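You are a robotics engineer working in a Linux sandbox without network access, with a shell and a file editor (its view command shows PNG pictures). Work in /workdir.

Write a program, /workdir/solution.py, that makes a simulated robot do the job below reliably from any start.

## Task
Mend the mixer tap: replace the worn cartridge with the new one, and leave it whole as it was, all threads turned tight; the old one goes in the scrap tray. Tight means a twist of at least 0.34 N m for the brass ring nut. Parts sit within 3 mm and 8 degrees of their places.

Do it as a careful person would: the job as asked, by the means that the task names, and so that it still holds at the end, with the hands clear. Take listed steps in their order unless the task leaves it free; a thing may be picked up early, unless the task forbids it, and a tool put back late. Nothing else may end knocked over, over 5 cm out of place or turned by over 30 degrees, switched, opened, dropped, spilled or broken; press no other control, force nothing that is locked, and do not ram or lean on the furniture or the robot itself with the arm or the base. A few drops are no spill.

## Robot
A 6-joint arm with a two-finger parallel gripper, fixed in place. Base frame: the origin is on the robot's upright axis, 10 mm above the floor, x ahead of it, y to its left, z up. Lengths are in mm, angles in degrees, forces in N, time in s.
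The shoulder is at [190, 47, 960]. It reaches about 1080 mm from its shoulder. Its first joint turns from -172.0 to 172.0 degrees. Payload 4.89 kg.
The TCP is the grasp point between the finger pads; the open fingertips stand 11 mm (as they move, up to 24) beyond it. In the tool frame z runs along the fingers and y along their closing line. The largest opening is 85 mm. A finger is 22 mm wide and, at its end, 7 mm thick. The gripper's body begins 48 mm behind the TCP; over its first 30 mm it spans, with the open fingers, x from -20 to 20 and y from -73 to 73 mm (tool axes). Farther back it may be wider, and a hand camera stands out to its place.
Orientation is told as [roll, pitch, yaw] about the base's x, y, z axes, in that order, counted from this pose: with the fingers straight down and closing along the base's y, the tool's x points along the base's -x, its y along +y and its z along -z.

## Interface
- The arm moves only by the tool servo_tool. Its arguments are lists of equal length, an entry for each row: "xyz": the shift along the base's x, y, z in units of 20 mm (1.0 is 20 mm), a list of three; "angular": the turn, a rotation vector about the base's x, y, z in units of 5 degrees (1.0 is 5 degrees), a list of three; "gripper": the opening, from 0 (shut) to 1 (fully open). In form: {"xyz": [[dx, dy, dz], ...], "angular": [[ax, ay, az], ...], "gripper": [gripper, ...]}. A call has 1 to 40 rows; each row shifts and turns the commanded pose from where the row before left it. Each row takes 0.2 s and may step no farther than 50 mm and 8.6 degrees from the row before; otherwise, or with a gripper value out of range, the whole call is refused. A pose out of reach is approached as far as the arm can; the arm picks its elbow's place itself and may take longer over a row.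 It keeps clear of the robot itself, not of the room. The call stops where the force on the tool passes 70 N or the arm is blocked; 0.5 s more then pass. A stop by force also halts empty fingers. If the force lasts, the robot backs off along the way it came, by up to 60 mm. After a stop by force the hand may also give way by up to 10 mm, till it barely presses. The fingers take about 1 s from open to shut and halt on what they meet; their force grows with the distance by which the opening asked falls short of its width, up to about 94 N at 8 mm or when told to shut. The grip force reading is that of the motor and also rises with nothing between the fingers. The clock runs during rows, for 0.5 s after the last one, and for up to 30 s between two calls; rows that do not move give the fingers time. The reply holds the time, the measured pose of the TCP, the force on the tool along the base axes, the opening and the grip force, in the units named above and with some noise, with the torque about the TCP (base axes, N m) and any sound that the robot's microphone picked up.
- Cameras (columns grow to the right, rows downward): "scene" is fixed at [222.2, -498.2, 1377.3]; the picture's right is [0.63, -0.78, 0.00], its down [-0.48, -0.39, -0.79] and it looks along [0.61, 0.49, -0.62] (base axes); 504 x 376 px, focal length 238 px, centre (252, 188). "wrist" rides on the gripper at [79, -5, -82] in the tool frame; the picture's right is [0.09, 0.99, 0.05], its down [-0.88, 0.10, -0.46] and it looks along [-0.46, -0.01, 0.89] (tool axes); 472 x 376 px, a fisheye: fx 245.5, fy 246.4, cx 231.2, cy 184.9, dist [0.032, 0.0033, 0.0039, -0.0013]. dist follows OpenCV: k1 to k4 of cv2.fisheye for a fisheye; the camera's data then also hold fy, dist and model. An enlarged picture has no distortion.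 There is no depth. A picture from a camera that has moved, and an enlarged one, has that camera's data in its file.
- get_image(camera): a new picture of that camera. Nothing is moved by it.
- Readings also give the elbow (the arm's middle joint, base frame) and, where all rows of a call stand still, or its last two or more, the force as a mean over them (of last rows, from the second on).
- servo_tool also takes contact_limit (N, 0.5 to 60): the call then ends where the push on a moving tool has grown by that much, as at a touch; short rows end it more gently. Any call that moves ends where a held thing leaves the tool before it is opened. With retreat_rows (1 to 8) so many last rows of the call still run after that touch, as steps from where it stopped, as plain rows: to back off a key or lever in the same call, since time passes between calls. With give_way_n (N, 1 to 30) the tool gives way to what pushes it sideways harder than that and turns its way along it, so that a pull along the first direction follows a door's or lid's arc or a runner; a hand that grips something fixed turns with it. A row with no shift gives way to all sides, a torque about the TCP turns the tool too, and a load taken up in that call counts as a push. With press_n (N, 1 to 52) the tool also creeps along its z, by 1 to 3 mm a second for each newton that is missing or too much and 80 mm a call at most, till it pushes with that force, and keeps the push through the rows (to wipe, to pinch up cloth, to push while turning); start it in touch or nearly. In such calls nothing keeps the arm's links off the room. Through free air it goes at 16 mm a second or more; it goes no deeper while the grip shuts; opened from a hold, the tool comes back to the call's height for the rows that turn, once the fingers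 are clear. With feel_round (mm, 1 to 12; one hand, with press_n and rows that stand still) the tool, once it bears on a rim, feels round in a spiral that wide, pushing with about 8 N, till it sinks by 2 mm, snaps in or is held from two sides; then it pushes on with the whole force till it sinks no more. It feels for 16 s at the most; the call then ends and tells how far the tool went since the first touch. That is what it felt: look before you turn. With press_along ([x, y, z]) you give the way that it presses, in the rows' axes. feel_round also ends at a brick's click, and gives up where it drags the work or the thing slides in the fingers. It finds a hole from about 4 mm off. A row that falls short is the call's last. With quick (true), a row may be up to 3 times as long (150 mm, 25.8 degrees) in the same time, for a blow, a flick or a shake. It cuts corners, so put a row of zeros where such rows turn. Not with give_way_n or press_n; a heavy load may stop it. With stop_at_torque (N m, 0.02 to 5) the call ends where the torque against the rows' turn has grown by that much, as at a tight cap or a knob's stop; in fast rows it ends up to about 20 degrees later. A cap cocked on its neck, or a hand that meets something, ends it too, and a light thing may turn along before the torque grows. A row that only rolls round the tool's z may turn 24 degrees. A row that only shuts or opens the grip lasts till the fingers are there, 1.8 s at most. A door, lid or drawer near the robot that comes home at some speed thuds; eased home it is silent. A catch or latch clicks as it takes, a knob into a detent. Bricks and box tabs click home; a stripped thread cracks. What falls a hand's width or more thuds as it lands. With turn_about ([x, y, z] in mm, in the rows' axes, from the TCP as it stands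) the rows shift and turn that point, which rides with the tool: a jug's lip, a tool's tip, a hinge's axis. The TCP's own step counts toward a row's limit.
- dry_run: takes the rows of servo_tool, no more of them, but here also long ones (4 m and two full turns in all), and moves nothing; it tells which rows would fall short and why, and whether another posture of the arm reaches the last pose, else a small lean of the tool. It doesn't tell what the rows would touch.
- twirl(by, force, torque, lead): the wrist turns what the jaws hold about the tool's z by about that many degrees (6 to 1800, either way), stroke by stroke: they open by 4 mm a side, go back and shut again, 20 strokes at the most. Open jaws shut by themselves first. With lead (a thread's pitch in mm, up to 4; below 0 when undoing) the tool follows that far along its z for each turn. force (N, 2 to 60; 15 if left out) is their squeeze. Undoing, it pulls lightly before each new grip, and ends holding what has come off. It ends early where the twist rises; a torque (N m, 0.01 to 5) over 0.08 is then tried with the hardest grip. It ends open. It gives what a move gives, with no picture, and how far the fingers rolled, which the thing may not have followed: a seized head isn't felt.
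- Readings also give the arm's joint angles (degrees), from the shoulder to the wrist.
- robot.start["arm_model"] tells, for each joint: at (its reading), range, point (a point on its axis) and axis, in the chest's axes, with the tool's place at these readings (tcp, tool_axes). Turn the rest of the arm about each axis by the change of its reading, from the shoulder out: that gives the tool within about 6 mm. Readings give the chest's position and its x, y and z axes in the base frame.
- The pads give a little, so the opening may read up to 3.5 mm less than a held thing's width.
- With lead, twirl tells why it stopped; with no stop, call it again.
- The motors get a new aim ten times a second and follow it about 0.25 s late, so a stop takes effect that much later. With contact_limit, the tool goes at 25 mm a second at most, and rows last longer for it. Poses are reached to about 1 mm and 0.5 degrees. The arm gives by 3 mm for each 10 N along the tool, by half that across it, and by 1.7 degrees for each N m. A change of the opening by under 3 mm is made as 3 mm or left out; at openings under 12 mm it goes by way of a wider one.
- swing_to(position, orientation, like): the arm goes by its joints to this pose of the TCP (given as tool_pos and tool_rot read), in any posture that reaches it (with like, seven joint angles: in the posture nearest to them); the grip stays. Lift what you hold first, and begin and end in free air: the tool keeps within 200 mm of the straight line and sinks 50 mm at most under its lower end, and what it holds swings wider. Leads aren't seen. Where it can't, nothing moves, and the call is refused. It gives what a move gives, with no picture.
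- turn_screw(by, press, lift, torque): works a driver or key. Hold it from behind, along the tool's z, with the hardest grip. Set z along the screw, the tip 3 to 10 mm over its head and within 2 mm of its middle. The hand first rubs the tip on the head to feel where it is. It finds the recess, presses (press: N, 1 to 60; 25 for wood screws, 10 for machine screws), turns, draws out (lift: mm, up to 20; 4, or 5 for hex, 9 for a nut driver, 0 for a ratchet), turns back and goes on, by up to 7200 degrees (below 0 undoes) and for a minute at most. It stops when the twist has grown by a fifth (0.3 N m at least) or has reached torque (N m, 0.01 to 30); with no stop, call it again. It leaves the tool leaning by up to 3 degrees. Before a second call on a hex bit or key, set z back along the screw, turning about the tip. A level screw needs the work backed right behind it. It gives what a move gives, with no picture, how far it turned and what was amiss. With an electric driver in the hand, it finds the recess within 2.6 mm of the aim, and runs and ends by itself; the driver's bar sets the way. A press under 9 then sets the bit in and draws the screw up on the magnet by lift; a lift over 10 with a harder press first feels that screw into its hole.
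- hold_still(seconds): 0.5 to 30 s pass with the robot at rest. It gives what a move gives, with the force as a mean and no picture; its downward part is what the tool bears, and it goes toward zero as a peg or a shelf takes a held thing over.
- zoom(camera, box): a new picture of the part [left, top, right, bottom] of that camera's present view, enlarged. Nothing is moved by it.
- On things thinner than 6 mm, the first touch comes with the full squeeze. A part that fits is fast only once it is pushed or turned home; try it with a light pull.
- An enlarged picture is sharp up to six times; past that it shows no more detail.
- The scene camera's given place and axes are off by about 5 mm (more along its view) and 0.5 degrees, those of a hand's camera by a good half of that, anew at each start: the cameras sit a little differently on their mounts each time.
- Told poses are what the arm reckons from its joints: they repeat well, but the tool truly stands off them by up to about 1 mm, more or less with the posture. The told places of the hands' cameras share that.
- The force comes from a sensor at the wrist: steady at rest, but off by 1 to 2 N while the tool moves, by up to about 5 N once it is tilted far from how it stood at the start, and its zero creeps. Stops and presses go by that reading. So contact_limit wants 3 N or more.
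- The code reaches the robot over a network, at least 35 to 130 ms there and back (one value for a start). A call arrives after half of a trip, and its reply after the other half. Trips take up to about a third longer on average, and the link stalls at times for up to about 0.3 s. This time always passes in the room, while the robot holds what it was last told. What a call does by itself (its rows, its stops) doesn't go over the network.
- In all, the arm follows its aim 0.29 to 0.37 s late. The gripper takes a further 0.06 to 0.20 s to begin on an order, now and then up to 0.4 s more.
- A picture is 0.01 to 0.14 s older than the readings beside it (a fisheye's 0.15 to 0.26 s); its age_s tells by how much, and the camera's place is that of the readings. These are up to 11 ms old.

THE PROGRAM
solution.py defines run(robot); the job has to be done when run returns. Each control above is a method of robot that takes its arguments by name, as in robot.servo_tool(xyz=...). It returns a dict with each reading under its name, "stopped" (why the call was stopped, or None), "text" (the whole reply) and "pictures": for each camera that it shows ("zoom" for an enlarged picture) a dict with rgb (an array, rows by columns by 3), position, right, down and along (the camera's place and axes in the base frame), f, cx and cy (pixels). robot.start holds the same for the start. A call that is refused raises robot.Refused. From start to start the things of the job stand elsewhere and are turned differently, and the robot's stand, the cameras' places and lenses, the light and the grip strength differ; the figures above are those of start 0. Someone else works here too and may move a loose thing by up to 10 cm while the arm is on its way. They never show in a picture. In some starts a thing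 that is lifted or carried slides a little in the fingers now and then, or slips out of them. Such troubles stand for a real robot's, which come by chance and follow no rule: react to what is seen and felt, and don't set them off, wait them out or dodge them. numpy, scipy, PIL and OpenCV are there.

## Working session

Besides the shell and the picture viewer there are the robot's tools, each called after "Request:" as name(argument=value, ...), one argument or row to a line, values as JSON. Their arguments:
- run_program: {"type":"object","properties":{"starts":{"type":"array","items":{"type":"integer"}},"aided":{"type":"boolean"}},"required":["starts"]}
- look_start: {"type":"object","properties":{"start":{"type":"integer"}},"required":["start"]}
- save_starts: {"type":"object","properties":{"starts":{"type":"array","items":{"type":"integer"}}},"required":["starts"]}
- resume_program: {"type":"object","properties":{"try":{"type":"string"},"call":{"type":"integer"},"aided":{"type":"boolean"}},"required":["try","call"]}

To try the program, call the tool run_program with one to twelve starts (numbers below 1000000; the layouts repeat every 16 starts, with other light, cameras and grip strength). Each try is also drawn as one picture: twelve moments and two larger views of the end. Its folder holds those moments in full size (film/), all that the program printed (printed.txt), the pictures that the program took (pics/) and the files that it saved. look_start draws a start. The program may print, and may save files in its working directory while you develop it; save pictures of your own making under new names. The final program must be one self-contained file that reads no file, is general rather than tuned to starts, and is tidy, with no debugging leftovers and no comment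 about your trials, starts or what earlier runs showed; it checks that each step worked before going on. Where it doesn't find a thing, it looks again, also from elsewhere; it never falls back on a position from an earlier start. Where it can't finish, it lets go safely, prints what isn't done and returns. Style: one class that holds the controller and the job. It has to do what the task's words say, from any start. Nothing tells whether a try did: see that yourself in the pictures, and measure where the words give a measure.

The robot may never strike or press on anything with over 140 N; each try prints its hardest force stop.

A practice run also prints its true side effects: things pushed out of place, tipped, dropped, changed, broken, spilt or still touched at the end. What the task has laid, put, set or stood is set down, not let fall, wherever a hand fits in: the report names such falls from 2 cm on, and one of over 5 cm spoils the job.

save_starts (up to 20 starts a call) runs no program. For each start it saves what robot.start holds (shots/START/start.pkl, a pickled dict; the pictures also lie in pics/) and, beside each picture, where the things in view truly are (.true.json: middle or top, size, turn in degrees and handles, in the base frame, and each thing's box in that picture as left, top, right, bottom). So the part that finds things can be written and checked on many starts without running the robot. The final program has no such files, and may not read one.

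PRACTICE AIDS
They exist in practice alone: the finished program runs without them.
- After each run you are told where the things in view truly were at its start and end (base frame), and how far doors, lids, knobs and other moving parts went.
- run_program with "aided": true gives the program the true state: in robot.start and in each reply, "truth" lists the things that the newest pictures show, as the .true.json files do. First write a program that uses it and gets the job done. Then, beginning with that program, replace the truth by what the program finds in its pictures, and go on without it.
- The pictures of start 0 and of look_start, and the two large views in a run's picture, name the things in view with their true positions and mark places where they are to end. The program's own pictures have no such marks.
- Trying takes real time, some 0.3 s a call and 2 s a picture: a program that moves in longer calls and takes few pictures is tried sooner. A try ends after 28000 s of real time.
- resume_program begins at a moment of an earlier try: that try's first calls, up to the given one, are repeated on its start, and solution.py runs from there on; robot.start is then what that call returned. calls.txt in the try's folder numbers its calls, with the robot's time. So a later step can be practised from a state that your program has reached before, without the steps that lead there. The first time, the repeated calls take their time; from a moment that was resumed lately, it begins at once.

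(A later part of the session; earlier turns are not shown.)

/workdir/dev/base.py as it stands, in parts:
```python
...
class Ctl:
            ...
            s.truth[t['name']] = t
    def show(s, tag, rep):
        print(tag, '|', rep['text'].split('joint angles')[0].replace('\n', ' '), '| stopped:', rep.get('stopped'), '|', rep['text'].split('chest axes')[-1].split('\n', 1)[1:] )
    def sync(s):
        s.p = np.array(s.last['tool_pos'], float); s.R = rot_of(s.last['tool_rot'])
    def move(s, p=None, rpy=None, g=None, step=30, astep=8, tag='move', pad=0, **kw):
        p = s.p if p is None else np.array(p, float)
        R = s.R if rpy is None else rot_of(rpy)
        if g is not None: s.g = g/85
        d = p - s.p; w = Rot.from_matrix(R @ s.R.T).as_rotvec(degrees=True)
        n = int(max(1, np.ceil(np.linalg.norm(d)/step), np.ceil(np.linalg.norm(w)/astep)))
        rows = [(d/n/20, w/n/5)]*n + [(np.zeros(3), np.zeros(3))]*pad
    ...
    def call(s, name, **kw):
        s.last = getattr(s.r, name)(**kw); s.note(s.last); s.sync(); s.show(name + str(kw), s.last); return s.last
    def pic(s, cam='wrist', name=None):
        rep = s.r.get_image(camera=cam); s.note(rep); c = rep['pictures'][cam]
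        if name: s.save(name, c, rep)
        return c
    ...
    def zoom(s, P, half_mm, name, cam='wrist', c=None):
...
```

Request:
run_program(
  starts=[0],
  aided=true,
)

```text
start 0: the program ran to its end; ended at 17 s after 17 calls; force stops 0; side effects: none; picture: runs/003_start0/film.png
truly, at the start (base frame, mm): new cartridge middle [933.0, -264.0, 788.0], turned -32.0 degrees; chrome dome middle [888.0, -180.0, 844.0], turned -86.0 degrees; tap lever middle [857.0, -182.0, 883.0], turned -86.0 degrees; scrap top [815.0, 5.0, 756.0], turned -78.0 degrees
truly, at the end (base frame, mm): new cartridge middle [933.0, -264.0, 788.0], turned -32.0 degrees; chrome dome middle [888.0, -180.0, 844.0], turned -86.0 degrees; tap lever middle [857.0, -182.0, 883.0], turned -86.0 degrees; scrap top [815.0, 5.0, 756.0], turned -78.0 degrees; enamel toothpaste tube middle [835.0, -423.0, 829.0], turned -65.0 degrees; scrap tray middle [815.0, 5.0, 766.0], turned -78.0 degrees; leaflet middle [1138.0, -80.0, 870.0], turned -93.0 degrees
20.  960.] | clock: 9.8 tool_pos: [887.1, -120.3, 958.1] tool_rot: [-0.1, 0.2, -90.2] ft_force: [-0.2, -0.1, -0.3] torque: [0.03, -0.03, 0.0] grip_width: 85.1 grip_force: 0.1  | stopped: None | []
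zoom tap2 [132, 116, 337, 321] (472, 472, 3) {'position': [883.3, -41.7, 1039.5], 'right': [0.995, 0.084, -0.055], 'down': [0.1, -0.884, 0.457], 'along': [-0.01, -0.46, -0.888], 'f': 482.3, 'cx': 227.2, 'cy': 152.4, 'age_s': 0.239}
move[ 858. -180.  980.] | clock: 13.3 tool_pos: [857.7, -179.9, 979.4] tool_rot: [0.1, 0.2, -0.2] ft_force: [-0.3, 0.3, -0.7] torque: [-0.04, -0.03, 0.0] grip_width: 85.1 grip_force: 0.0  | stopped: None | []
move[ 883. -314.  980.] | clock: 15.3 tool_pos: [882.7, -314.1, 978.8] tool_rot: [0.1, 0.0, 44.7] ft_force: [-0.3, 0.5, 0.0] torque: [-0.1, -0.03, 0.01] grip_width: 85.1 grip_force: 0.0  | stopped: None | []
move[ 883. -314.  850.] | clock: 17.1 tool_pos: [882.5, -313.9, 849.3] tool_rot: [0.1, 0.0, 44.7] ft_force: [0.0, -0.1, 1.0] torque: [0.04, -0.01, 0.02] grip_width: 85.1 grip_force: 0.0  | stopped: None | []
zoom new [170, 206, 289, 325] (472, 472, 3) {'position': [829.9, -372.4, 930.3], 'right': [-0.761, 0.646, -0.051], 'down': [0.556, 0.691, 0.463], 'along': [0.334, 0.324, -0.885], 'f': 844.8, 'cx': 242.7, 'cy': -72.6, 'age_s': 0.227}
{'new cartridge': {'name': 'new cartridge', 'centre': [933.0, -264.0, 788.0], 'size': [38.0, 34.0, 72.0], 'yaw': -32.0, 'tilt': 0, 'foot_top_z': [752.0, 823.0]}, 'chrome dome': {'name': 'chrome dome', 'centre': [888.0, -180.0, 844.0], 'size': [51.0, 51.0, 38.0], 'yaw': -86.0, 'tilt': 0, 'foot_top_z': [825.0, 863.0]}, 'tap lever': {'name': 'tap lever', 'centre': [857.0, -182.0, 883.0], 'size': [44.0, 106.0, 33.0], 'yaw': -86.0, 'tilt': 0, 'foot_top_z': [867.0, 900.0]}, 'scrap': {'name': 'scrap', 'top': [815.0, 5.0, 756.0], 'size': [113.0, 100.0], 'yaw': -78.0}, 'enamel toothpaste tube': {'name': 'enamel toothpaste tube', 'centre': [835.0, -423.0, 829.0], 'size': [40.0, 26.0, 155.0], 'yaw': -65.0, 'tilt':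 0, 'foot_top_z': [752.0, 906.0]}, 'scrap tray': {'name': 'scrap tray', 'centre': [815.0, 5.0, 766.0], 'size': [119.0, 105.0, 29.0], 'yaw': -78.0, 'tilt': 0, 'foot_top_z': [752.0, 780.0]}, 'leaflet': {'name': 'leaflet', 'centre': [1138.0, -80.0, 870.0], 'size': [381.0, 175.0, 238.0], 'yaw': -93.0, 'tilt': 0, 'foot_top_z': [752.0, 989.0]}, 'valve outlet': {'name': 'valve outlet', 'centre': [1085.0, 236.0, 822.0], 'size': [120.0, 56.0, 141.0], 'yaw': 94.0, 'tilt': 0, 'foot_top_z': [752.0, 893.0]}}
```

```bash
cd /workdir; ls runs/003_start0 runs/003_start0/*/ ; cut -c1-330 runs/003_start0/printed.txt | head -12; cat > dev/mont.py <<'EOF'
import sys, numpy as np, cv2
def mont(files, out, cols=3, size=472):
    ims=[]
    for f in files:
        im = cv2.imread(f) if isinstance(f,str) else f
        if im is None: im=np.zeros((size,size,3),np.uint8)
        s=size/max(im.shape[:2]); im=cv2.resize(im,None,fx=s,fy=s,interpolation=cv2.INTER_AREA if s<1 else cv2.INTER_CUBIC)
        c=np.zeros((size,size,3),np.uint8); c[:min(size,im.shape[0]),:min(size,im.shape[1])]=im[:size,:size]
        if isinstance(f,str): cv2.putText(c,'/'.join(f.split('/')[-2:])[-36:],(3,12),0,0.4,(0,255,0),1)
        ims.append(c)
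    while len(ims)%cols: ims.append(np.zeros((size,size,3),np.uint8))
    cv2.imwrite(out,np.vstack([np.hstack(ims[i:i+cols]) for i in range(0,len(ims),cols)]))
if __name__=='__main__':
    mont(sys.argv[4:], sys.argv[1], int(sys.argv[2]), int(sys.argv[3]))
EOF
d=runs/003_start0; python3 dev/mont.py pics/m.png 3 520 $d/{leaf_scene,w0,leaf,tap0,tap1,tap2,w1,w3,new}.png
```

```text
runs/003_start0:
calls.txt
film
film.png
leaf.pkl
leaf.png
leaf_scene.pkl
leaf_scene.png
new.pkl
new.png
pics
printed.txt
solution.py
tap0.pkl
tap0.png
tap1.pkl
tap1.png
tap2.pkl
tap2.png
w0.pkl
w0.png
w1.pkl
w1.png
w2.pkl
w2.png
w3.pkl
w3.png

runs/003_start0/film/:
00_0s.png
01_0s.png
02_0s.png
03_0s.png
04_0s.png
05_6s.png
06_6s.png
07_13s.png
08_13s.png
09_13s.png
10_17s.png
11_17s.png

runs/003_start0/pics/:
000_scene.json
000_scene.png
000_wrist.json
000_wrist.png
001_scene.json
001_scene.png
002_zoom.json
002_zoom.png
004_wrist.json
004_wrist.png
005_zoom.json
005_zoom.png
006_zoom.json
006_zoom.png
009_wrist.json
009_wrist.png
010_zoom.json
010_zoom.png
012_wrist.json
012_wrist.png
013_zoom.json
013_zoom.png
018_wrist.json
018_wrist.png
019_zoom.json
019_zoom.png
{'new cartridge': {'name': 'new cartridge', 'centre': [933.0, -264.0, 788.0], 'size': [38.0, 34.0, 72.0], 'yaw': -32.0, 'tilt': 0, 'foot_top_z': [752.0, 823.0]}, 'chrome dome': {'name': 'chrome dome', 'centre': [888.0, -180.0, 844.0], 'size': [51.0, 51.0, 38.0], 'yaw': -86.0, 'tilt': 0, 'foot_top_z': [825.0, 863.0]}, 'tap lever'
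zoom leaf_scene [258, 87, 378, 208] (376, 504, 3) {'position': [222.2, -498.2, 1377.3], 'right': [0.626, -0.78, 0.0], 'down': [-0.48, -0.386, -0.788], 'along': [0.614, 0.494, -0.616], 'f': 738.0, 'cx': 46.9, 'cy': 313.9, 'age_s': 0.083}
move[ 758. -180. 1080.] | clock: 4.2 tool_pos: [757.5, -179.6, 1079.1] tool_rot: [0.1, -19.8, -0.2] ft_force: [-0.8, 1.0, -0.4] torque: [-0.16, -0.13, 0.0] grip_width: 85.1 grip_force: 0.0  | stopped: None | []
zoom leaf [115, 133, 342, 360] (472, 472, 3) {'position': [655.9, -184.2, 1128.1], 'right': [-0.061, 0.995, -0.076], 'down': [0.672, 0.097, 0.734], 'along': [0.738, -0.007, -0.675], 'f': 397.5, 'cx': 242.4, 'cy': 99.2, 'age_s': 0.239}
zoom tap0 [172, 82, 306, 216] (472, 472, 3) {'position': [655.8, -184.2, 1128.1], 'right': [-0.061, 0.995, -0.076], 'down': [0.672, 0.097, 0.734], 'along': [0.738, -0.007, -0.674], 'f': 798.2, 'cx': 207.0, 'cy': 365.2, 'age_s': 0.225}
move[ 858. -180.  980.] | clock: 6.4 tool_pos: [857.0, -180.0, 979.2] tool_rot: [-0.1, 0.1, -0.3] ft_force: [-0.1, 0.3, 0.2] torque: [-0.06, -0.03, 0.0] grip_width: 85.1 grip_force: 0.0  | stopped: None | []
zoom tap1 [136, 80, 338, 283] (472, 472, 3) {'position': [778.7, -183.7, 1060.0], 'right': [-0.083, 0.995, -0.054], 'down': [0.882, 0.098, 0.46], 'along': [0.463, -0.009, -0.886], 'f': 510.2, 'cx': 220.8, 'cy': 244.6, 'age_s': 0.246}
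move[ 888. -120.  960.] | clock: 9.8 tool_pos: [887.1, -120.3, 958.1] tool_rot: [-0.1, 0.2, -90.2] ft_force: [-0.2, -0.1, -0.3] torque: [0.03, -0.03, 0.0] grip_width: 85.1 grip_force: 0.1  | stopped: None | []
zoom tap2 [132, 116, 337, 321] (472, 472, 3) {'position': [883.3, -41.7, 1039.5], 'right': [0.995, 0.084, -0.055], 'down': [0.1, -0.884, 0.457], 'along': [-0.01, -0.46, -0.888], 'f': 482.3, 'cx': 227.2, 'cy': 152.4, 'age_s': 0.239}
move[ 858. -180.  980.] | clock: 13.3 tool_pos: [857.7, -179.9, 979.4] tool_rot: [0.1, 0.2, -0.2] ft_force: [-0.3, 0.3, -0.7] torque: [-0.04, -0.03, 0.0] grip_width: 85.1 grip_force: 0.0  | stopped: None | []
move[ 883. -314.  980.] | clock: 15.3 tool_pos: [882.7, -314.1, 978.8] tool_rot: [0.1, 0.0, 44.7] ft_force: [-0.3, 0.5, 0.0] torque: [-0.1, -0.03, 0.01] grip_width: 85.1 grip_force: 0.0  | stopped: None | []
move[ 883. -314.  850.] | clock: 17.1 tool_pos: [882.5, -313.9, 849.3] tool_rot: [0.1, 0.0, 44.7] ft_force: [0.0, -0.1, 1.0] torque: [0.04, -0.01, 0.02] grip_width: 85.1 grip_force: 0.0  | stopped: None | []
```

View /workdir/pics/m.png

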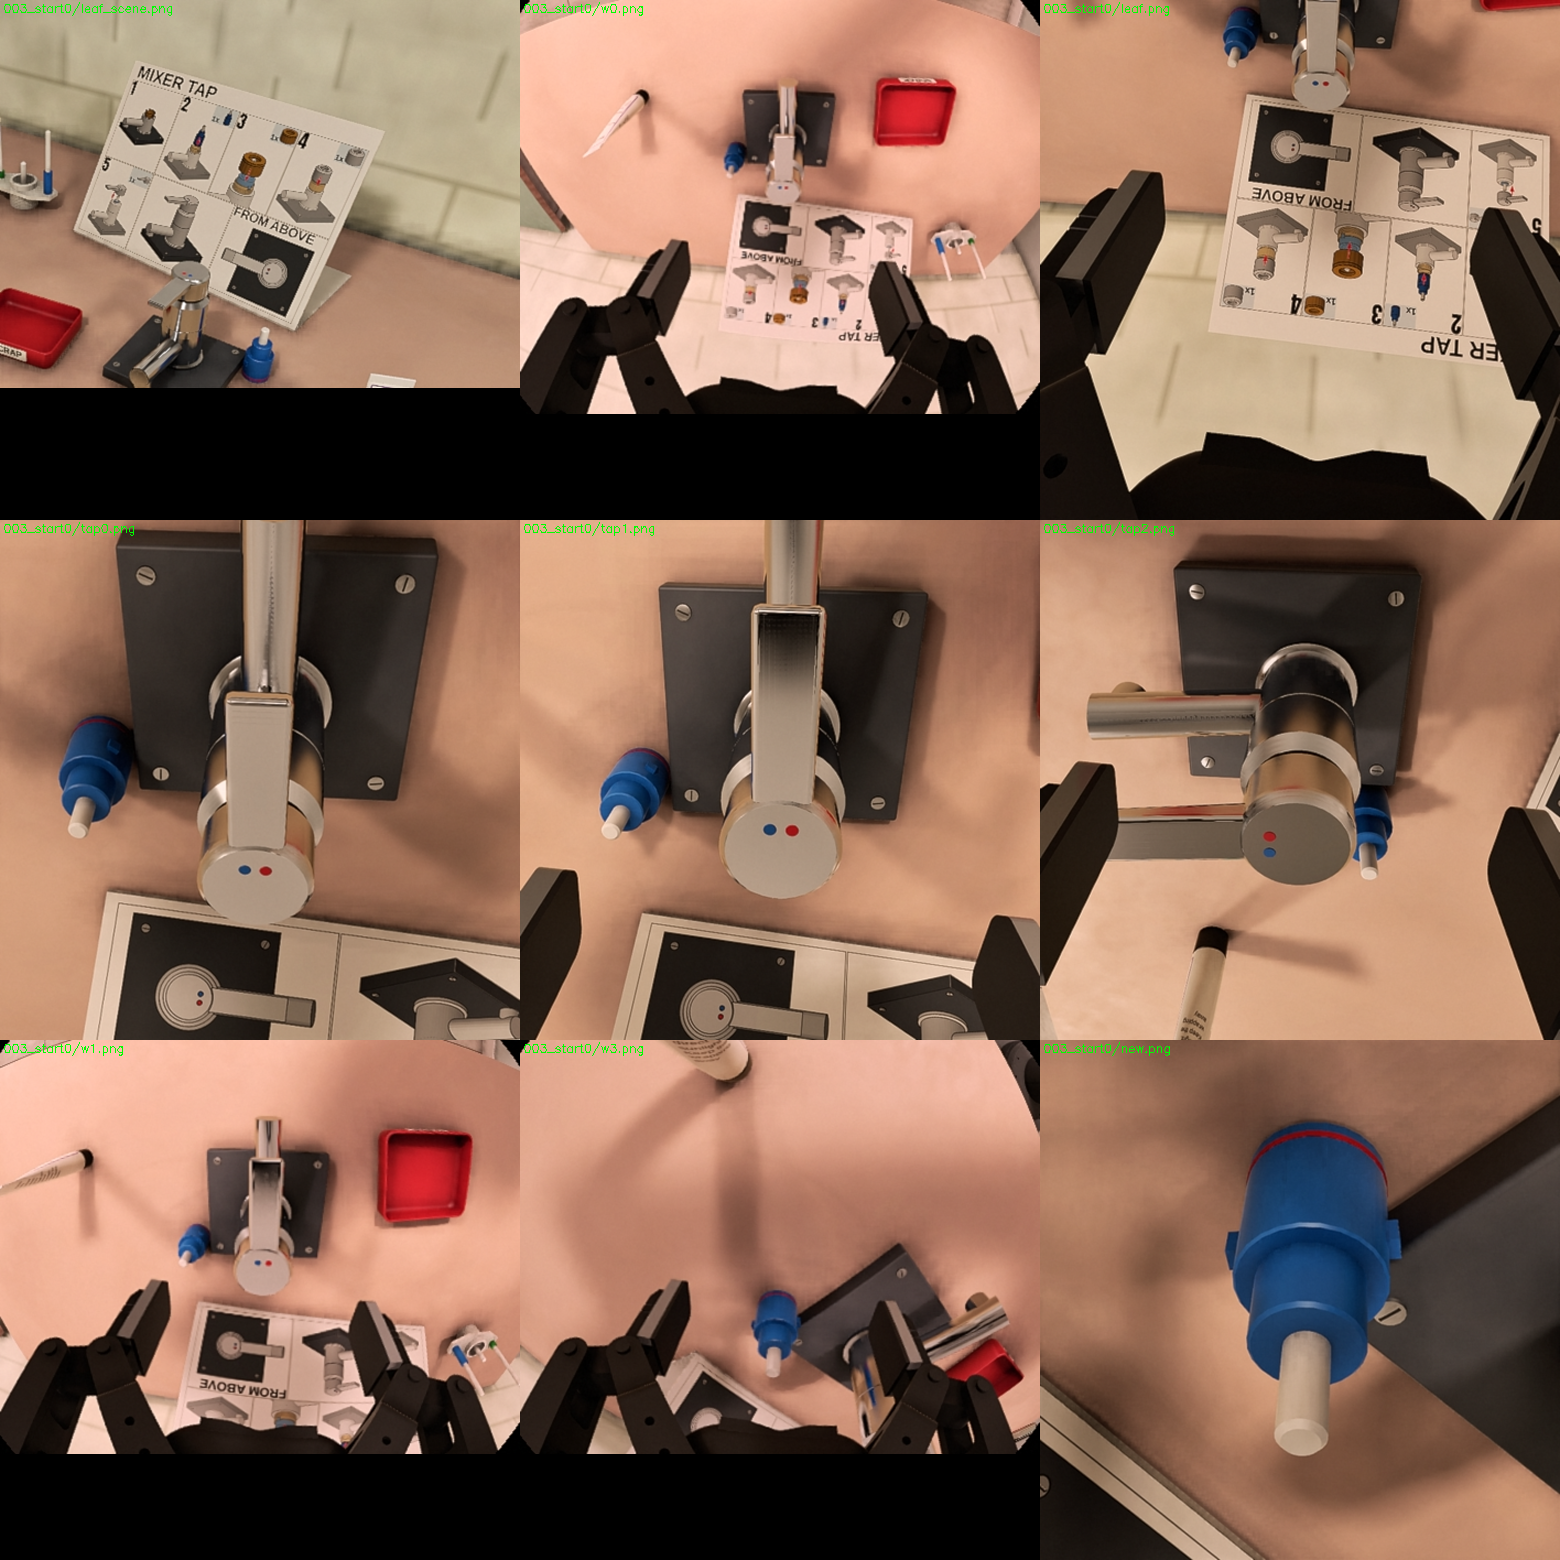

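```bash
cd /workdir; sed -i "s/^        print('zoom', name.*$/        pass/" dev/base.py
python3 - <<'EOF'
s=open('/workdir/dev/base.py').read()
old=s[s.index("    def show("):s.index("    def sync(")]
new='''    def show(s, tag, rep):
        skip = ('clock','tool_pos','tool_rot','ft_force','torque:','grip_width','grip_force','joint angles','elbow','chest')
        extra = [l for l in rep['text'].split('\\n') if not l.startswith(skip)]
        print(tag, '| t', rep['clock'], rep['tool_pos'], rep['tool_rot'], 'F', rep['ft_force'], 'T', rep['torque'], 'g', rep['grip_width'], rep['grip_force'], 'j6', rep['joint angles'][-1], 'STOP ' + str(rep['stopped']) if rep.get('stopped') else '', extra or '')
    def tell(s, *names):
        s.pic('wrist'); s.pic('scene')
        for n, t in s.truth.items():
            if any(k in n for k in names): print('   TRUTH', n, t.get('centre'), t['size'], t['yaw'], t.get('tilt'), t.get('foot_top_z'))
'''
s=s.replace(old,new)
open('/workdir/dev/base.py','w').write(s)
EOF
cat > dev/e2.py <<'EOF'
def run(robot):
    c = Ctl(robot)
    T = np.array(c.truth['chrome dome']['centre']); N = np.array(c.truth['new cartridge']['centre'])
    c.move([T[0]-130, T[1], 1080], [0, 0, 0])
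    c.move([960, -60, 1050], [0, -45, 0])
    w = c.pic(name='w0')
    for i, P in enumerate([[1150, 30, 920], [1150, -160, 920], [1090, 30, 810], [1090, -160, 810]]):
        c.zoom(P, 95, f'leaf{i}', c=w)
    c.move([T[0], T[1], 960], [0, 0, 4])
    c.move([T[0], T[1], 888], g=70)
    c.pic(name='w1')
    c.move(g=0)
    c.move(pad=3)
    for i in range(8):
        c.move(c.p + [0, 0, 3], pad=2)
    c.move([T[0], T[1], 960])
    w = c.pic(name='w2')
    c.zoom(T + [0, 0, 30], 100, 'sc1', 'scene')
    c.tell('lever', 'dome', 'cart', 'nut')
EOF
cat dev/base.py dev/e2.py > solution.py
```

```text
(no output)
```

Request:
run_program(
  starts=[0],
  aided=true,
)

```text
start 0: the program ran to its end; ended at 27 s after 26 calls; force stops 0; side effects: tp lever is still touched; picture: runs/004_start0/film.png
truly, at the start (base frame, mm): new cartridge middle [933.0, -264.0, 788.0], turned -32.0 degrees; chrome dome middle [888.0, -180.0, 844.0], turned -86.0 degrees; tap lever middle [857.0, -182.0, 883.0], turned -86.0 degrees; scrap top [815.0, 5.0, 756.0], turned -78.0 degrees
truly, at the end (base frame, mm): new cartridge middle [933.0, -264.0, 788.0], turned -32.0 degrees; chrome dome middle [888.0, -180.0, 844.0], turned -86.0 degrees; tap lever middle [857.0, -183.0, 955.0], turned -86.0 degrees; worn cartridge middle [888.0, -180.0, 851.0], turned -86.0 degrees; scrap top [815.0, 5.0, 756.0], turned -78.0 degrees; scrap tray middle [815.0, 5.0, 766.0], turned -78.0 degrees; enamel toothpaste tube middle [835.0, -423.0, 829.0], turned -65.0 degrees; leaflet middle [1138.0, -80.0, 870.0], turned -93.0 degrees
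"joints allow a turn about the tool's z of: [200.0, -150.0]"]
move[ 888. -180.  891.] | t 15.3 [887.2, -179.6, 887.0] [0.2, 0.1, 4.2] F [-2.3, 2.0, -4.6] T [-0.04, -0.11, 0.04] g 44.0 87.0 j6 -25.6  ['mean force: [-2.3, 2.16, -3.95]', "joints allow a turn about the tool's z of: [200.0, -150.0]"]
move[ 888. -180.  894.] | t 16.7 [887.5, -180.0, 892.7] [0.2, 0.1, 4.1] F [-0.2, 0.0, -1.5] T [0.03, -0.03, 0.02] g 44.0 87.4 j6 -25.5  ['mean force: [-0.68, 0.68, -1.05]', "joints allow a turn about the tool's z of: [200.0, -150.0]", 'heard: pop']
move[ 888. -180.  897.] | t 18.1 [887.5, -179.9, 895.5] [0.2, 0.1, 4.1] F [-0.2, 0.0, -1.5] T [0.01, -0.02, 0.01] g 44.0 87.5 j6 -25.5  ['mean force: [-0.16, 0.17, -1.22]', "joints allow a turn about the tool's z of: [200.0, -150.0]"]
move[ 888. -180.  900.] | t 19.5 [887.4, -179.8, 898.2] [0.2, 0.1, 4.1] F [-0.2, 0.0, -1.3] T [0.0, -0.03, 0.01] g 44.0 87.4 j6 -25.5  ['mean force: [-0.2, 0.08, -1.11]', "joints allow a turn about the tool's z of: [200.0, -150.0]"]
move[ 888. -180.  903.] | t 20.9 [887.5, -180.0, 901.7] [0.2, 0.1, 4.1] F [-0.5, 0.1, -1.6] T [0.02, -0.06, 0.01] g 44.0 87.4 j6 -25.5  ['mean force: [-0.41, 0.16, -1.44]', "joints allow a turn about the tool's z of: [200.0, -150.0]"]
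move[ 888. -180.  906.] | t 22.2 [887.5, -179.7, 904.7] [0.2, 0.1, 4.1] F [0.0, 0.1, -1.2] T [-0.02, -0.03, 0.02] g 44.0 87.4 j6 -25.5  ['mean force: [-0.26, 0.14, -1.1]', "joints allow a turn about the tool's z of: [200.0, -150.0]"]
move[ 888. -180.  909.] | t 23.6 [887.1, -180.0, 907.9] [0.2, 0.1, 4.1] F [-0.1, 0.7, -0.8] T [-0.09, -0.04, 0.02] g 44.0 87.1 j6 -25.5  ['mean force: [-0.25, 0.27, -0.9]', "joints allow a turn about the tool's z of: [200.0, -150.0]"]
move[ 888. -180.  912.] | t 25.0 [887.3, -180.2, 910.8] [0.2, 0.1, 4.1] F [0.0, 0.7, -1.1] T [-0.11, -0.02, 0.01] g 44.0 87.4 j6 -25.5  ['mean force: [-0.18, 0.46, -0.98]', "joints allow a turn about the tool's z of: [200.0, -150.0]"]
move[ 888. -180.  960.] | t 26.2 [887.3, -180.1, 958.4] [0.2, 0.0, 4.1] F [-0.2, -0.1, -1.3] T [0.0, -0.04, 0.01] g 44.0 87.2 j6 -25.5  ["joints allow a turn about the tool's z of: [200.0, -150.0]"]
   TRUTH new cartridge [933.0, -264.0, 788.0] [38.0, 34.0, 72.0] -32.0 0 [752.0, 823.0]
   TRUTH chrome dome [888.0, -180.0, 844.0] [51.0, 51.0, 38.0] -86.0 0 [825.0, 863.0]
   TRUTH tap lever [857.0, -183.0, 955.0] [44.0, 106.0, 33.0] -86.0 0 [938.0, 971.0]
   TRUTH worn cartridge [888.0, -180.0, 851.0] [38.0, 34.0, 72.0] -86.0 0 [815.0, 887.0]
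```

```bash
cd /workdir; d=runs/004_start0; head -7 $d/printed.txt; python3 - <<'EOF'
import cv2,sys
sys.path.insert(0,'dev'); from mont import mont
d='runs/004_start0/'
mont([cv2.imread(d+f'leaf{i}.png')[::-1,::-1].copy() for i in range(4)]+[d+'w2.png',d+'sc1.png'],'pics/m.png',3,520)
EOF
```

```text
move[ 758. -180. 1080.] | t 4.0 [757.4, -180.1, 1079.3] [0.0, 0.1, 0.1] F [-0.4, -0.1, -0.4] T [-0.01, -0.12, 0.03] g 85.1 0.0 j6 -25.3  ["joints allow a turn about the tool's z of: [200.0, -150.0]"]
move[ 960.  -60. 1050.] | t 6.3 [959.1, -60.5, 1049.1] [-0.3, -44.8, 0.0] F [-1.5, 1.8, -0.2] T [-0.22, -0.21, -0.16] g 85.1 0.1 j6 -10.9  ["joints allow a turn about the tool's z of: [180.0, -160.0]"]
move[ 888. -180.  960.] | t 8.9 [887.1, -179.8, 958.0] [0.1, 0.0, 4.1] F [-0.5, 0.1, -0.1] T [-0.01, -0.06, 0.02] g 85.1 0.0 j6 -25.5  ["joints allow a turn about the tool's z of: [200.0, -150.0]"]
move[ 888. -180.  888.] | t 10.3 [887.2, -180.0, 886.7] [0.1, 0.1, 4.1] F [-0.2, 0.1, 0.4] T [-0.02, -0.03, 0.01] g 70.3 0.1 j6 -25.5  ["joints allow a turn about the tool's z of: [200.0, -150.0]"]
move[ 888. -180.  888.] | t 12.2 [887.2, -179.6, 887.0] [0.2, 0.1, 4.2] F [-2.7, 2.2, 0.8] T [0.02, 0.0, 0.04] g 44.0 87.8 j6 -25.6  ['mean force: [-1.35, 1.22, 0.63]', "joints allow a turn about the tool's z of: [200.0, -150.0]"]
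move[ 888. -180.  888.] | t 13.8 [887.2, -179.6, 887.0] [0.2, 0.1, 4.2] F [-2.9, 2.5, 0.7] T [-0.03, -0.02, 0.02] g 44.0 87.4 j6 -25.5  ['mean force: [-2.9, 2.45, 0.89]', "joints allow a turn about the tool's z of: [200.0, -150.0]"]
move[ 888. -180.  891.] | t 15.3 [887.2, -179.6, 887.0] [0.2, 0.1, 4.2] F [-2.3, 2.0, -4.6] T [-0.04, -0.11, 0.04] g 44.0 87.0 j6 -25.6  ['mean force: [-2.3, 2.16, -3.95]', "joints allow a turn about the tool's z of: [200.0, -150.0]"]
```

View /workdir/pics/m.png

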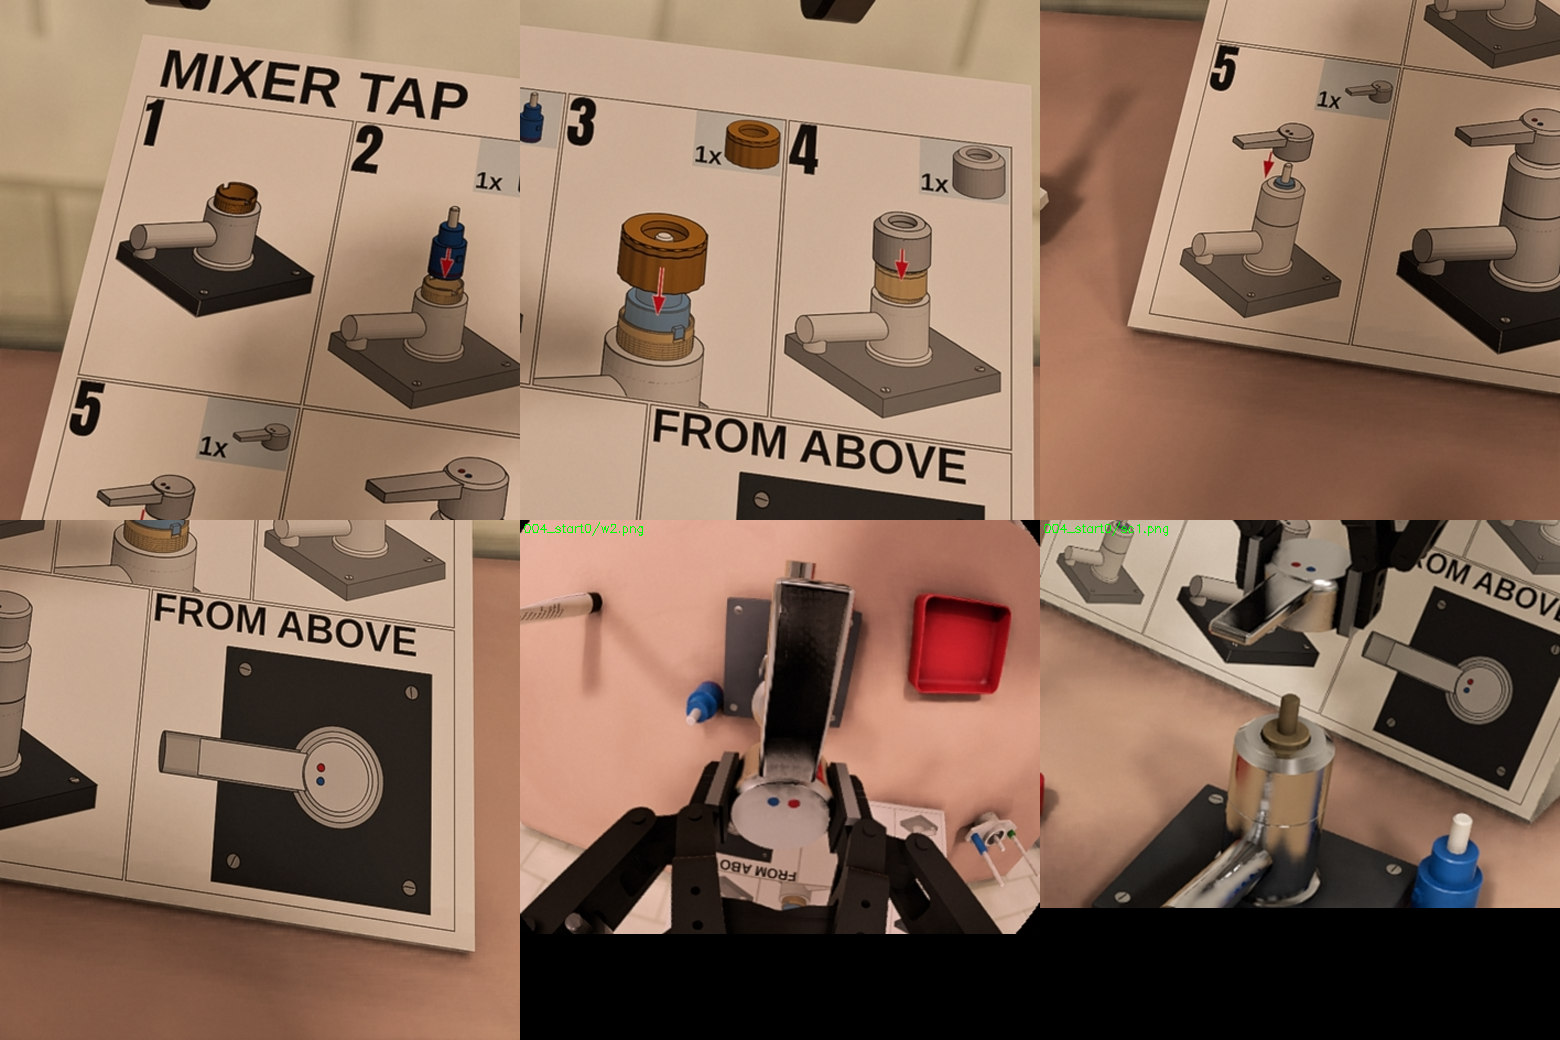

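```bash
cd /workdir; sed -i "s/'elbow','chest')/'elbow','chest','joints allow')/" dev/base.py
cat > dev/e3.py <<'EOF'
def run(robot):
    c = Ctl(robot)
    T = np.array(c.truth['chrome dome']['centre']); N = np.array(c.truth['new cartridge']['centre'])
    c.move([T[0], T[1], 1000], [0, 0, 4], step=45)
    c.move([T[0], T[1], 888], g=70)
    c.move(g=0)
    c.move(c.p + [0, 0, 30], step=5)
    c.move([T[0], T[1], 960])
    c.move([740, -280, 960])
    c.move([740, -280, 790])
    c.move([740, -280, 760], contact_limit=4, step=2)
    c.move(g=65)
    c.move([740, -280, 850])
    c.zoom([740,-280,770], 80, 'lev')
    c.tell('lever')
    c.move([740, -280, 940])
    c.move([T[0], T[1], 940], g=80)
    c.zoom(T, 50, 'dome')
    c.move([T[0], T[1], 852])
    c.move(g=0)
    for i in range(5):
        c.move(c.p + [0, 0, 2], pad=2)
    c.zoom(T + [0, 0, 10], 70, 'sc1', 'scene')
    c.tell('lever', 'dome', 'cart', 'nut')
EOF
cat dev/base.py dev/e3.py > solution.py
```

```text
(no output)
```

Request:
run_program(
  starts=[0],
  aided=true,
)

```text
start 0: the program ran to its end; ended at 35 s after 29 calls; force stops 0; side effects: tp dome is still touched; picture: runs/005_start0/film.png
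truly, at the start (base frame, mm): new cartridge middle [933.0, -264.0, 788.0], turned -32.0 degrees; chrome dome middle [888.0, -180.0, 844.0], turned -86.0 degrees; tap lever middle [857.0, -182.0, 883.0], turned -86.0 degrees; scrap top [815.0, 5.0, 756.0], turned -78.0 degrees
truly, at the end (base frame, mm): new cartridge middle [933.0, -264.0, 788.0], turned -32.0 degrees; brass ring nut middle [888.0, -180.0, 842.0], turned -86.0 degrees; chrome dome middle [888.0, -180.0, 853.0], turned -86.0 degrees; tap lever middle [708.0, -283.0, 768.0], turned -86.0 degrees; worn cartridge middle [888.0, -180.0, 851.0], turned -86.0 degrees; scrap top [815.0, 5.0, 756.0], turned -78.0 degrees; scrap tray middle [815.0, 5.0, 766.0], turned -78.0 degrees; leaflet middle [1138.0, -80.0, 870.0], turned -93.0 degrees; toilet brush middle [1041.0, -400.0, 936.0], turned -125.0 degrees
ed pose now lies on the row's line, as far along as the tool got ["stopped in row 11: the force on the tool changed by as much as was asked; the commanded pose now lies on the row's line, as far along as the tool got"]
move[ 738.8 -280.6  773.6] | t 18.2 [738.8, -280.6, 773.6] [0.2, 0.1, 3.9] F [-0.3, -0.1, 0.3] T [0.02, -0.08, 0.03] g 65.5 0.1 j6 -36.9  ['mean force: [-0.2, 0.08, 0.09]']
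move[ 740. -280.  850.] | t 19.6 [740.3, -279.4, 850.4] [0.2, 0.1, 3.9] F [-0.1, 0.1, -0.5] T [-0.02, -0.03, 0.03] g 65.5 0.0 j6 -36.7  
   TRUTH tap lever [708.0, -283.0, 768.0] [44.0, 106.0, 33.0] -86.0 0 [752.0, 784.0]
move[ 740. -280.  940.] | t 21.4 [740.6, -279.9, 940.0] [0.2, 0.1, 3.9] F [-0.5, 0.7, -0.3] T [-0.09, -0.07, 0.01] g 65.5 0.1 j6 -36.7  
move[ 888. -180.  940.] | t 23.4 [888.5, -179.5, 940.2] [0.1, 0.2, 3.9] F [-0.2, -0.1, -0.7] T [0.01, -0.05, 0.02] g 80.7 0.1 j6 -25.2  
move[ 888. -180.  852.] | t 25.1 [888.7, -179.5, 852.4] [0.2, 0.1, 3.9] F [0.0, 0.1, 0.3] T [-0.03, -0.01, 0.03] g 80.7 0.0 j6 -25.2  
move[ 888. -180.  852.] | t 27.1 [888.7, -179.2, 852.7] [0.2, 0.1, 3.9] F [0.0, 0.4, 0.9] T [-0.06, 0.0, 0.03] g 50.7 87.3 j6 -25.3  ['mean force: [0.0, 0.29, 0.88]']
move[ 888. -180.  854.] | t 28.4 [888.7, -179.2, 852.7] [0.2, 0.1, 3.9] F [-0.3, 0.3, -4.9] T [-0.09, -0.03, 0.03] g 50.7 86.9 j6 -25.3  ['mean force: [0.23, -0.08, -3.5]']
move[ 888. -180.  856.] | t 29.9 [888.5, -179.5, 856.8] [0.2, 0.1, 3.9] F [0.1, 0.0, -0.7] T [-0.02, 0.01, 0.01] g 50.7 86.9 j6 -25.3  ['mean force: [-0.06, 0.18, -1.92]', 'heard: pop']
move[ 888. -180.  858.] | t 31.2 [888.7, -179.3, 858.7] [0.3, 0.1, 3.9] F [0.1, -0.2, -0.6] T [0.02, 0.0, 0.02] g 50.7 87.3 j6 -25.3  ['mean force: [0.07, -0.1, -0.65]']
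move[ 888. -180.  860.] | t 32.6 [888.6, -179.4, 860.5] [0.3, 0.1, 3.9] F [0.3, -0.1, -0.7] T [0.02, 0.04, 0.01] g 50.7 86.8 j6 -25.3  ['mean force: [0.18, 0.09, -0.77]']
move[ 888. -180.  862.] | t 34.0 [888.7, -179.4, 862.3] [0.3, 0.1, 3.9] F [-0.1, -0.2, -0.8] T [0.04, -0.03, 0.0] g 50.7 87.7 j6 -25.2  ['mean force: [0.11, -0.06, -0.69]']
   TRUTH new cartridge [933.0, -264.0, 788.0] [38.0, 34.0, 72.0] -32.0 0 [752.0, 823.0]
   TRUTH chrome dome [888.0, -180.0, 853.0] [51.0, 51.0, 38.0] -86.0 0 [834.0, 873.0]
   TRUTH tap lever [708.0, -283.0, 768.0] [44.0, 106.0, 33.0] -86.0 0 [752.0, 784.0]
   TRUTH worn cartridge [888.0, -180.0, 851.0] [38.0, 34.0, 72.0] -86.0 0 [815.0, 887.0]
   TRUTH brass ring nut [888.0, -180.0, 842.0] [46.0, 46.0, 26.0] -86.0 0 [829.0, 855.0]
```

```bash
cd /workdir; tail -8 runs/005_start0/calls.txt | cut -c1-150; sed -n 1,9p runs/005_start0/printed.txt | cut -c1-260
cat > dev/e4.py <<'EOF'
def run(robot):
    c = Ctl(robot); c.g = 0
    T = np.array([888.3, -179.7, 844])
    c.move([T[0], T[1], 940], [0, 0, 4], step=10)
    c.pic(name='held_dome')
    c.move([735, -90, 940])
    c.move([735, -90, 790])
    c.move([735, -90, 765], contact_limit=4, step=2)
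    c.move(g=70)
    c.move([735, -90, 850])
    c.zoom([735,-90,770], 60, 'dome_t')
    c.move([735, -90, 920])
    c.move([T[0], T[1], 920], g=70)
    c.zoom(T, 50, 'nut')
    c.zoom(T + [0, 0, 10], 60, 'sc_nut', 'scene')
    c.move([T[0], T[1], 852])
    c.call('twirl', by=-720, force=40, torque=1.5, lead=-1.5)
    c.tell('nut')
    c.zoom(T + [0, 0, 10], 60, 'sc1', 'scene')
EOF
cat dev/base.py dev/e4.py > solution.py
```

```text
22 29.9 s servo_tool
23 31.2 s servo_tool
24 32.6 s servo_tool
25 34.0 s servo_tool
26 34.1 s get_image
27 34.3 s zoom
28 34.4 s get_image
29 34.5 s get_image
move[ 888. -180. 1000.] | t 3.6 [887.7, -179.9, 1000.0] [0.0, 0.2, 3.8] F [-0.6, 0.0, 0.3] T [-0.01, -0.1, 0.02] g 85.1 0.0 j6 -25.2  
move[ 888. -180.  888.] | t 5.2 [887.5, -180.9, 888.3] [0.1, 0.2, 3.8] F [-0.1, 0.0, -0.4] T [0.0, -0.03, 0.02] g 70.3 0.1 j6 -25.3  
move[ 888. -180.  888.] | t 7.0 [887.2, -179.4, 888.9] [0.2, 0.1, 3.9] F [-0.1, 3.1, 0.1] T [0.01, -0.01, -0.01] g 44.0 87.6 j6 -25.3  ['mean force: [-0.23, 2.28, 0.19]']
move[ 888. -180.  918.] | t 9.0 [887.3, -180.2, 918.4] [0.2, 0.1, 3.9] F [-0.2, 0.0, -1.4] T [-0.01, -0.03, 0.01] g 44.0 87.2 j6 -25.3  ['heard: pop']
move[ 888. -180.  960.] | t 10.1 [887.6, -180.2, 960.6] [0.2, 0.1, 3.9] F [-0.4, 0.0, -1.5] T [0.0, -0.07, 0.02] g 44.0 87.9 j6 -25.3  
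move[ 740. -280.  960.] | t 12.1 [738.9, -280.7, 960.2] [0.2, 0.1, 3.9] F [-0.2, 0.3, -0.5] T [-0.04, -0.03, 0.0] g 44.0 87.1 j6 -36.9  
move[ 740. -280.  790.] | t 14.1 [739.3, -280.8, 790.9] [0.2, 0.1, 3.9] F [-0.3, -0.2, -0.5] T [0.02, -0.07, 0.01] g 44.0 88.4 j6 -36.9  
move[ 740. -280.  760.] | t 16.9 [738.8, -280.6, 773.6] [0.2, 0.1, 3.9] F [-0.2, 0.3, 0.2] T [-0.04, -0.06, 0.02] g 44.0 87.0 j6 -36.9 STOP stopped in row 11: the force on the tool changed by as much as was asked; the commanded pose now lies on the row's line,
move[ 738.8 -280.6  773.6] | t 18.2 [738.8, -280.6, 773.6] [0.2, 0.1, 3.9] F [-0.3, -0.1, 0.3] T [0.02, -0.08, 0.03] g 65.5 0.1 j6 -36.9  ['mean force: [-0.2, 0.08, 0.09]']
```

Request:
resume_program(
  try="runs/005_start0",
  call=29,
  aided=true,
)

```text
start 0: the program ran to its end; ended at 123 s after 21 calls; force stops 0; side effects: the hand isn't clear of tp nut; picture: runs/006_start0/film.png
truly, at the start (base frame, mm): new cartridge middle [933.0, -264.0, 788.0], turned -32.0 degrees; chrome dome middle [888.0, -180.0, 844.0], turned -86.0 degrees; tap lever middle [857.0, -182.0, 883.0], turned -86.0 degrees; scrap top [815.0, 5.0, 756.0], turned -78.0 degrees
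truly, at the end (base frame, mm): new cartridge middle [933.0, -264.0, 788.0], turned -32.0 degrees; brass ring nut middle [888.0, -180.0, 845.0], turned -86.0 degrees; chrome dome middle [735.0, -92.0, 771.0], turned -86.0 degrees; tap lever middle [708.0, -283.0, 768.0], turned -86.0 degrees; worn cartridge middle [888.0, -180.0, 851.0], turned -86.0 degrees; scrap top [815.0, 5.0, 756.0], turned -78.0 degrees; scrap tray middle [815.0, 5.0, 766.0], turned -78.0 degrees; leaflet middle [1138.0, -80.0, 870.0], turned -93.0 degrees; toilet brush middle [1041.0, -400.0, 936.0], turned -125.0 degrees
move[ 888.3 -179.7  940. ] | t 36.9 [888.6, -180.4, 940.3] [-0.2, -0.2, 3.9] F [0.8, 0.2, -0.7] T [-0.03, 0.08, -0.01] g 50.7 86.6 j6 -25.3  
move[735. -90. 940.] | t 39.0 [735.1, -90.8, 939.8] [-0.2, -0.2, 3.9] F [0.2, 0.2, -0.2] T [-0.02, 0.03, 0.02] g 50.7 87.1 j6 -22.9  
move[735. -90. 790.] | t 40.8 [735.2, -90.8, 789.9] [-0.2, -0.2, 3.9] F [0.0, 0.0, 0.0] T [0.0, -0.03, 0.03] g 50.7 87.1 j6 -22.9  
move[735. -90. 765.] | t 43.1 [736.0, -91.4, 779.6] [-0.1, -0.2, 3.9] F [0.2, 0.2, 0.7] T [-0.01, 0.04, 0.02] g 50.7 87.2 j6 -22.9 STOP stopped in row 9: the force on the tool changed by as much as was asked; the commanded pose now lies on the row's line, as far along as the tool got ["stopped in row 9: the force on the tool changed by as much as was asked; the commanded pose now lies on the row's line, as far along as the tool got"]
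move[736.  -91.4 779.6] | t 44.5 [736.0, -91.3, 779.6] [-0.2, -0.2, 3.9] F [0.0, 0.1, 0.1] T [-0.03, -0.01, 0.02] g 70.3 0.0 j6 -22.9  ['mean force: [0.07, 0.21, 0.14]']
move[735. -90. 850.] | t 45.9 [734.3, -89.6, 850.5] [-0.2, -0.2, 3.9] F [-0.4, -0.2, -0.9] T [0.01, -0.05, 0.0] g 70.3 0.2 j6 -22.8  
move[735. -90. 920.] | t 47.6 [734.3, -89.4, 920.3] [-0.2, -0.2, 3.9] F [-0.1, 0.0, -0.8] T [0.0, -0.04, 0.0] g 70.3 0.2 j6 -22.8  
move[ 888.3 -179.7  920. ] | t 49.6 [886.9, -178.9, 919.9] [-0.1, -0.1, 3.9] F [0.0, 0.3, -0.1] T [-0.04, 0.0, 0.02] g 70.3 0.1 j6 -25.2  
move[ 888.3 -179.7  852. ] | t 51.4 [888.0, -179.2, 851.7] [-0.1, -0.2, 3.9] F [0.0, 0.0, 0.2] T [-0.03, 0.0, 0.02] g 70.3 0.0 j6 -25.2  
twirl{'by': -720, 'force': 40, 'torque': 1.5, 'lead': -1.5} | t 122.8 [887.4, -179.3, 855.2] [-0.4, -0.4, 4.3] F [0.3, 0.4, -0.5] T [-0.07, 0.02, 0.02] g 67.7 0.2 j6 -25.6  ['mean force: [0.28, 0.46, -0.31]', 'fingers rolled: -720.0', 'strokes: 6']
   TRUTH brass ring nut [888.0, -180.0, 845.0] [46.0, 46.0, 26.0] -86.0 0 [832.0, 858.0]
```

```bash
cd /workdir; tail -3 runs/006_start0/calls.txt | cut -c1-150
python3 - <<'EOF'
s=open('/workdir/dev/base.py').read()
s=s.replace("'STOP ' + str(rep['stopped'])","'STOP ' + str(rep['stopped'])[:110]").replace("'joints allow')","'joints allow','stopped in')")
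open('/workdir/dev/base.py','w').write(s)
EOF
cat > dev/e5.py <<'EOF'
def run(robot):
    c = Ctl(robot)
    T = np.array([888.3, -179.7, 844])
    r = c.call('twirl', by=-1800, force=40, torque=1.5, lead=-1.5)
    print({k: v for k, v in r.items() if k not in ('pictures', 'text', 'truth')})
    c.tell('nut')
    c.g = 0
    c.move([T[0], T[1], 930], [0, 0, 4], step=6)
    c.pic(name='held_nut')
    c.tell('nut', 'cart')
    c.move([700, -180, 930])
    c.move([700, -180, 790])
    c.move([700, -180, 765], contact_limit=4, step=2)
    c.move(g=70)
    c.move([700, -180, 850])
    c.zoom([700,-180,770], 50, 'nut_t')
    c.move([700, -180, 920])
    c.move([T[0], T[1], 920], g=60)
    c.zoom(T, 50, 'old')
    c.zoom(T + [0, 0, 10], 60, 'sc_old', 'scene')
    c.move([T[0], T[1], 866])
    c.move(g=0)
    for i in range(4):
        c.move(c.p + [0, 0, 2], pad=2)
    c.move([T[0], T[1], 930], step=8)
    c.pic(name='held_old')
    c.zoom(T + [0, 0, 20], 80, 'sc_old2', 'scene')
    c.tell('nut', 'cart')
    c.move([815, 5, 930])
    c.move([815, 5, 820])
    c.move([815, 5, 795], contact_limit=4, step=2)
    c.move(g=50)
    c.move([815, 5, 900])
    c.move([T[0], T[1], 900], g=85)
    c.zoom(T + [0, 0, -10], 40, 'seat')
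    c.move([T[0]+70, T[1]+10, 880], g=85)
    c.zoom(T + [0, 0, -10], 40, 'seat2')
    c.tell('nut', 'cart')
EOF
cat dev/base.py dev/e5.py > solution.py
```

```text
48 123.0 s get_image
49 123.1 s get_image
50 123.2 s zoom
```

Request:
resume_program(
  try="runs/006_start0",
  call=50,
  aided=true,
)

```text
start 0: the program ran to its end; ended at 231 s after 45 calls; force stops 7, the hardest at 109 N; side effects: none; picture: runs/007_start0/film.png
truly, at the start (base frame, mm): new cartridge middle [933.0, -264.0, 788.0], turned -32.0 degrees; chrome dome middle [888.0, -180.0, 844.0], turned -86.0 degrees; tap lever middle [857.0, -182.0, 883.0], turned -86.0 degrees; scrap top [815.0, 5.0, 756.0], turned -78.0 degrees
truly, at the end (base frame, mm): new cartridge middle [933.0, -264.0, 788.0], turned -32.0 degrees; brass ring nut middle [888.0, -180.0, 845.0], turned -148.0 degrees; chrome dome middle [735.0, -92.0, 771.0], turned -86.0 degrees; tap lever middle [708.0, -283.0, 768.0], turned -86.0 degrees; worn cartridge middle [888.0, -180.0, 851.0], turned -86.0 degrees; scrap top [815.0, 5.0, 756.0], turned -78.0 degrees; leaflet middle [1138.0, -80.0, 870.0], turned -93.0 degrees; toilet brush middle [1041.0, -400.0, 936.0], turned -125.0 degrees; scrap tray middle [815.0, 5.0, 766.0], turned -78.0 degrees
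1] T [0.0, 0.15, 0.03] g 45.9 89.1 j6 -35.5 STOP stopped in row 6: the force on the tool passed its limit at 85 N (the readings are from after the stop); the c ['stops so far: 4, the hardest at 101 N']
   TRUTH new cartridge [933.0, -264.0, 788.0] [38.0, 34.0, 72.0] -32.0 0 [752.0, 823.0]
   TRUTH brass ring nut [888.0, -180.0, 846.0] [46.0, 46.0, 26.0] 55.0 0 [833.0, 859.0]
   TRUTH worn cartridge [888.0, -180.0, 851.0] [38.0, 34.0, 72.0] -86.0 0 [815.0, 887.0]
move[815.   5. 930.] | t 222.0 [888.2, -179.1, 866.5] [-0.4, -4.5, 13.3] F [3.6, -2.2, -9.1] T [-1.0, -0.18, 0.06] g 45.9 88.4 j6 -35.2 STOP stopped in row 3: the force on the tool passed its limit at 82 N (the readings are from after the stop); the c ['stops so far: 5, the hardest at 101 N']
move[815.   5. 820.] | t 223.1 [886.8, -178.9, 865.8] [-2.6, -6.2, 12.5] F [0.4, -4.3, -0.4] T [-0.1, 0.03, 0.02] g 45.9 90.0 j6 -34.0 STOP stopped in row 3: the force on the tool passed its limit at 109 N (the readings are from after the stop); the  ['stops so far: 6, the hardest at 109 N']
move[815.   5. 795.] | t 223.9 [886.8, -179.0, 866.0] [-2.3, -6.1, 12.4] F [-0.3, -0.9, 0.1] T [-0.99, -0.08, 0.0] g 45.9 89.4 j6 -34.0 STOP stopped in row 1: the force on the tool changed by as much as was asked; the commanded pose now lies on the ro ['stops so far: 6, the hardest at 109 N']
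move[ 886.8 -179.   866. ] | t 226.1 [887.0, -179.0, 866.1] [-2.2, -6.1, 12.5] F [-0.3, 0.8, -0.4] T [-0.13, -0.07, 0.02] g 50.3 0.0 j6 -34.0  ['mean force: [-0.74, 0.41, -1.45]', 'stops so far: 6, the hardest at 109 N']
move[815.   5. 900.] | t 227.3 [867.8, -142.5, 878.4] [-3.7, -5.7, 11.0] F [-4.8, -0.2, 9.1] T [-0.65, -0.11, -0.2] g 51.1 2.8 j6 -30.2 STOP stopped in row 3: the force on the tool passed its limit at 103 N (the readings are from after the stop); the  ['stops so far: 7, the hardest at 109 N']
move[ 888.3 -179.7  900. ] | t 228.5 [892.5, -210.2, 888.0] [-3.8, -5.7, 11.2] F [-0.3, 1.0, 0.0] T [-0.17, -0.05, -0.02] g 84.7 0.1 j6 -34.1  ['stops so far: 7, the hardest at 109 N']
move[ 958.3 -169.7  880. ] | t 230.1 [962.4, -200.5, 867.6] [-3.8, -5.6, 11.1] F [-0.3, 0.9, 0.1] T [-0.16, -0.07, -0.01] g 84.7 0.0 j6 -31.8  ['stops so far: 7, the hardest at 109 N']
   TRUTH new cartridge [933.0, -264.0, 788.0] [38.0, 34.0, 72.0] -32.0 0 [752.0, 823.0]
   TRUTH brass ring nut [888.0, -180.0, 845.0] [46.0, 46.0, 26.0] -148.0 0 [832.0, 858.0]
   TRUTH worn cartridge [888.0, -180.0, 851.0] [38.0, 34.0, 72.0] -86.0 2 [814.0, 888.0]
```

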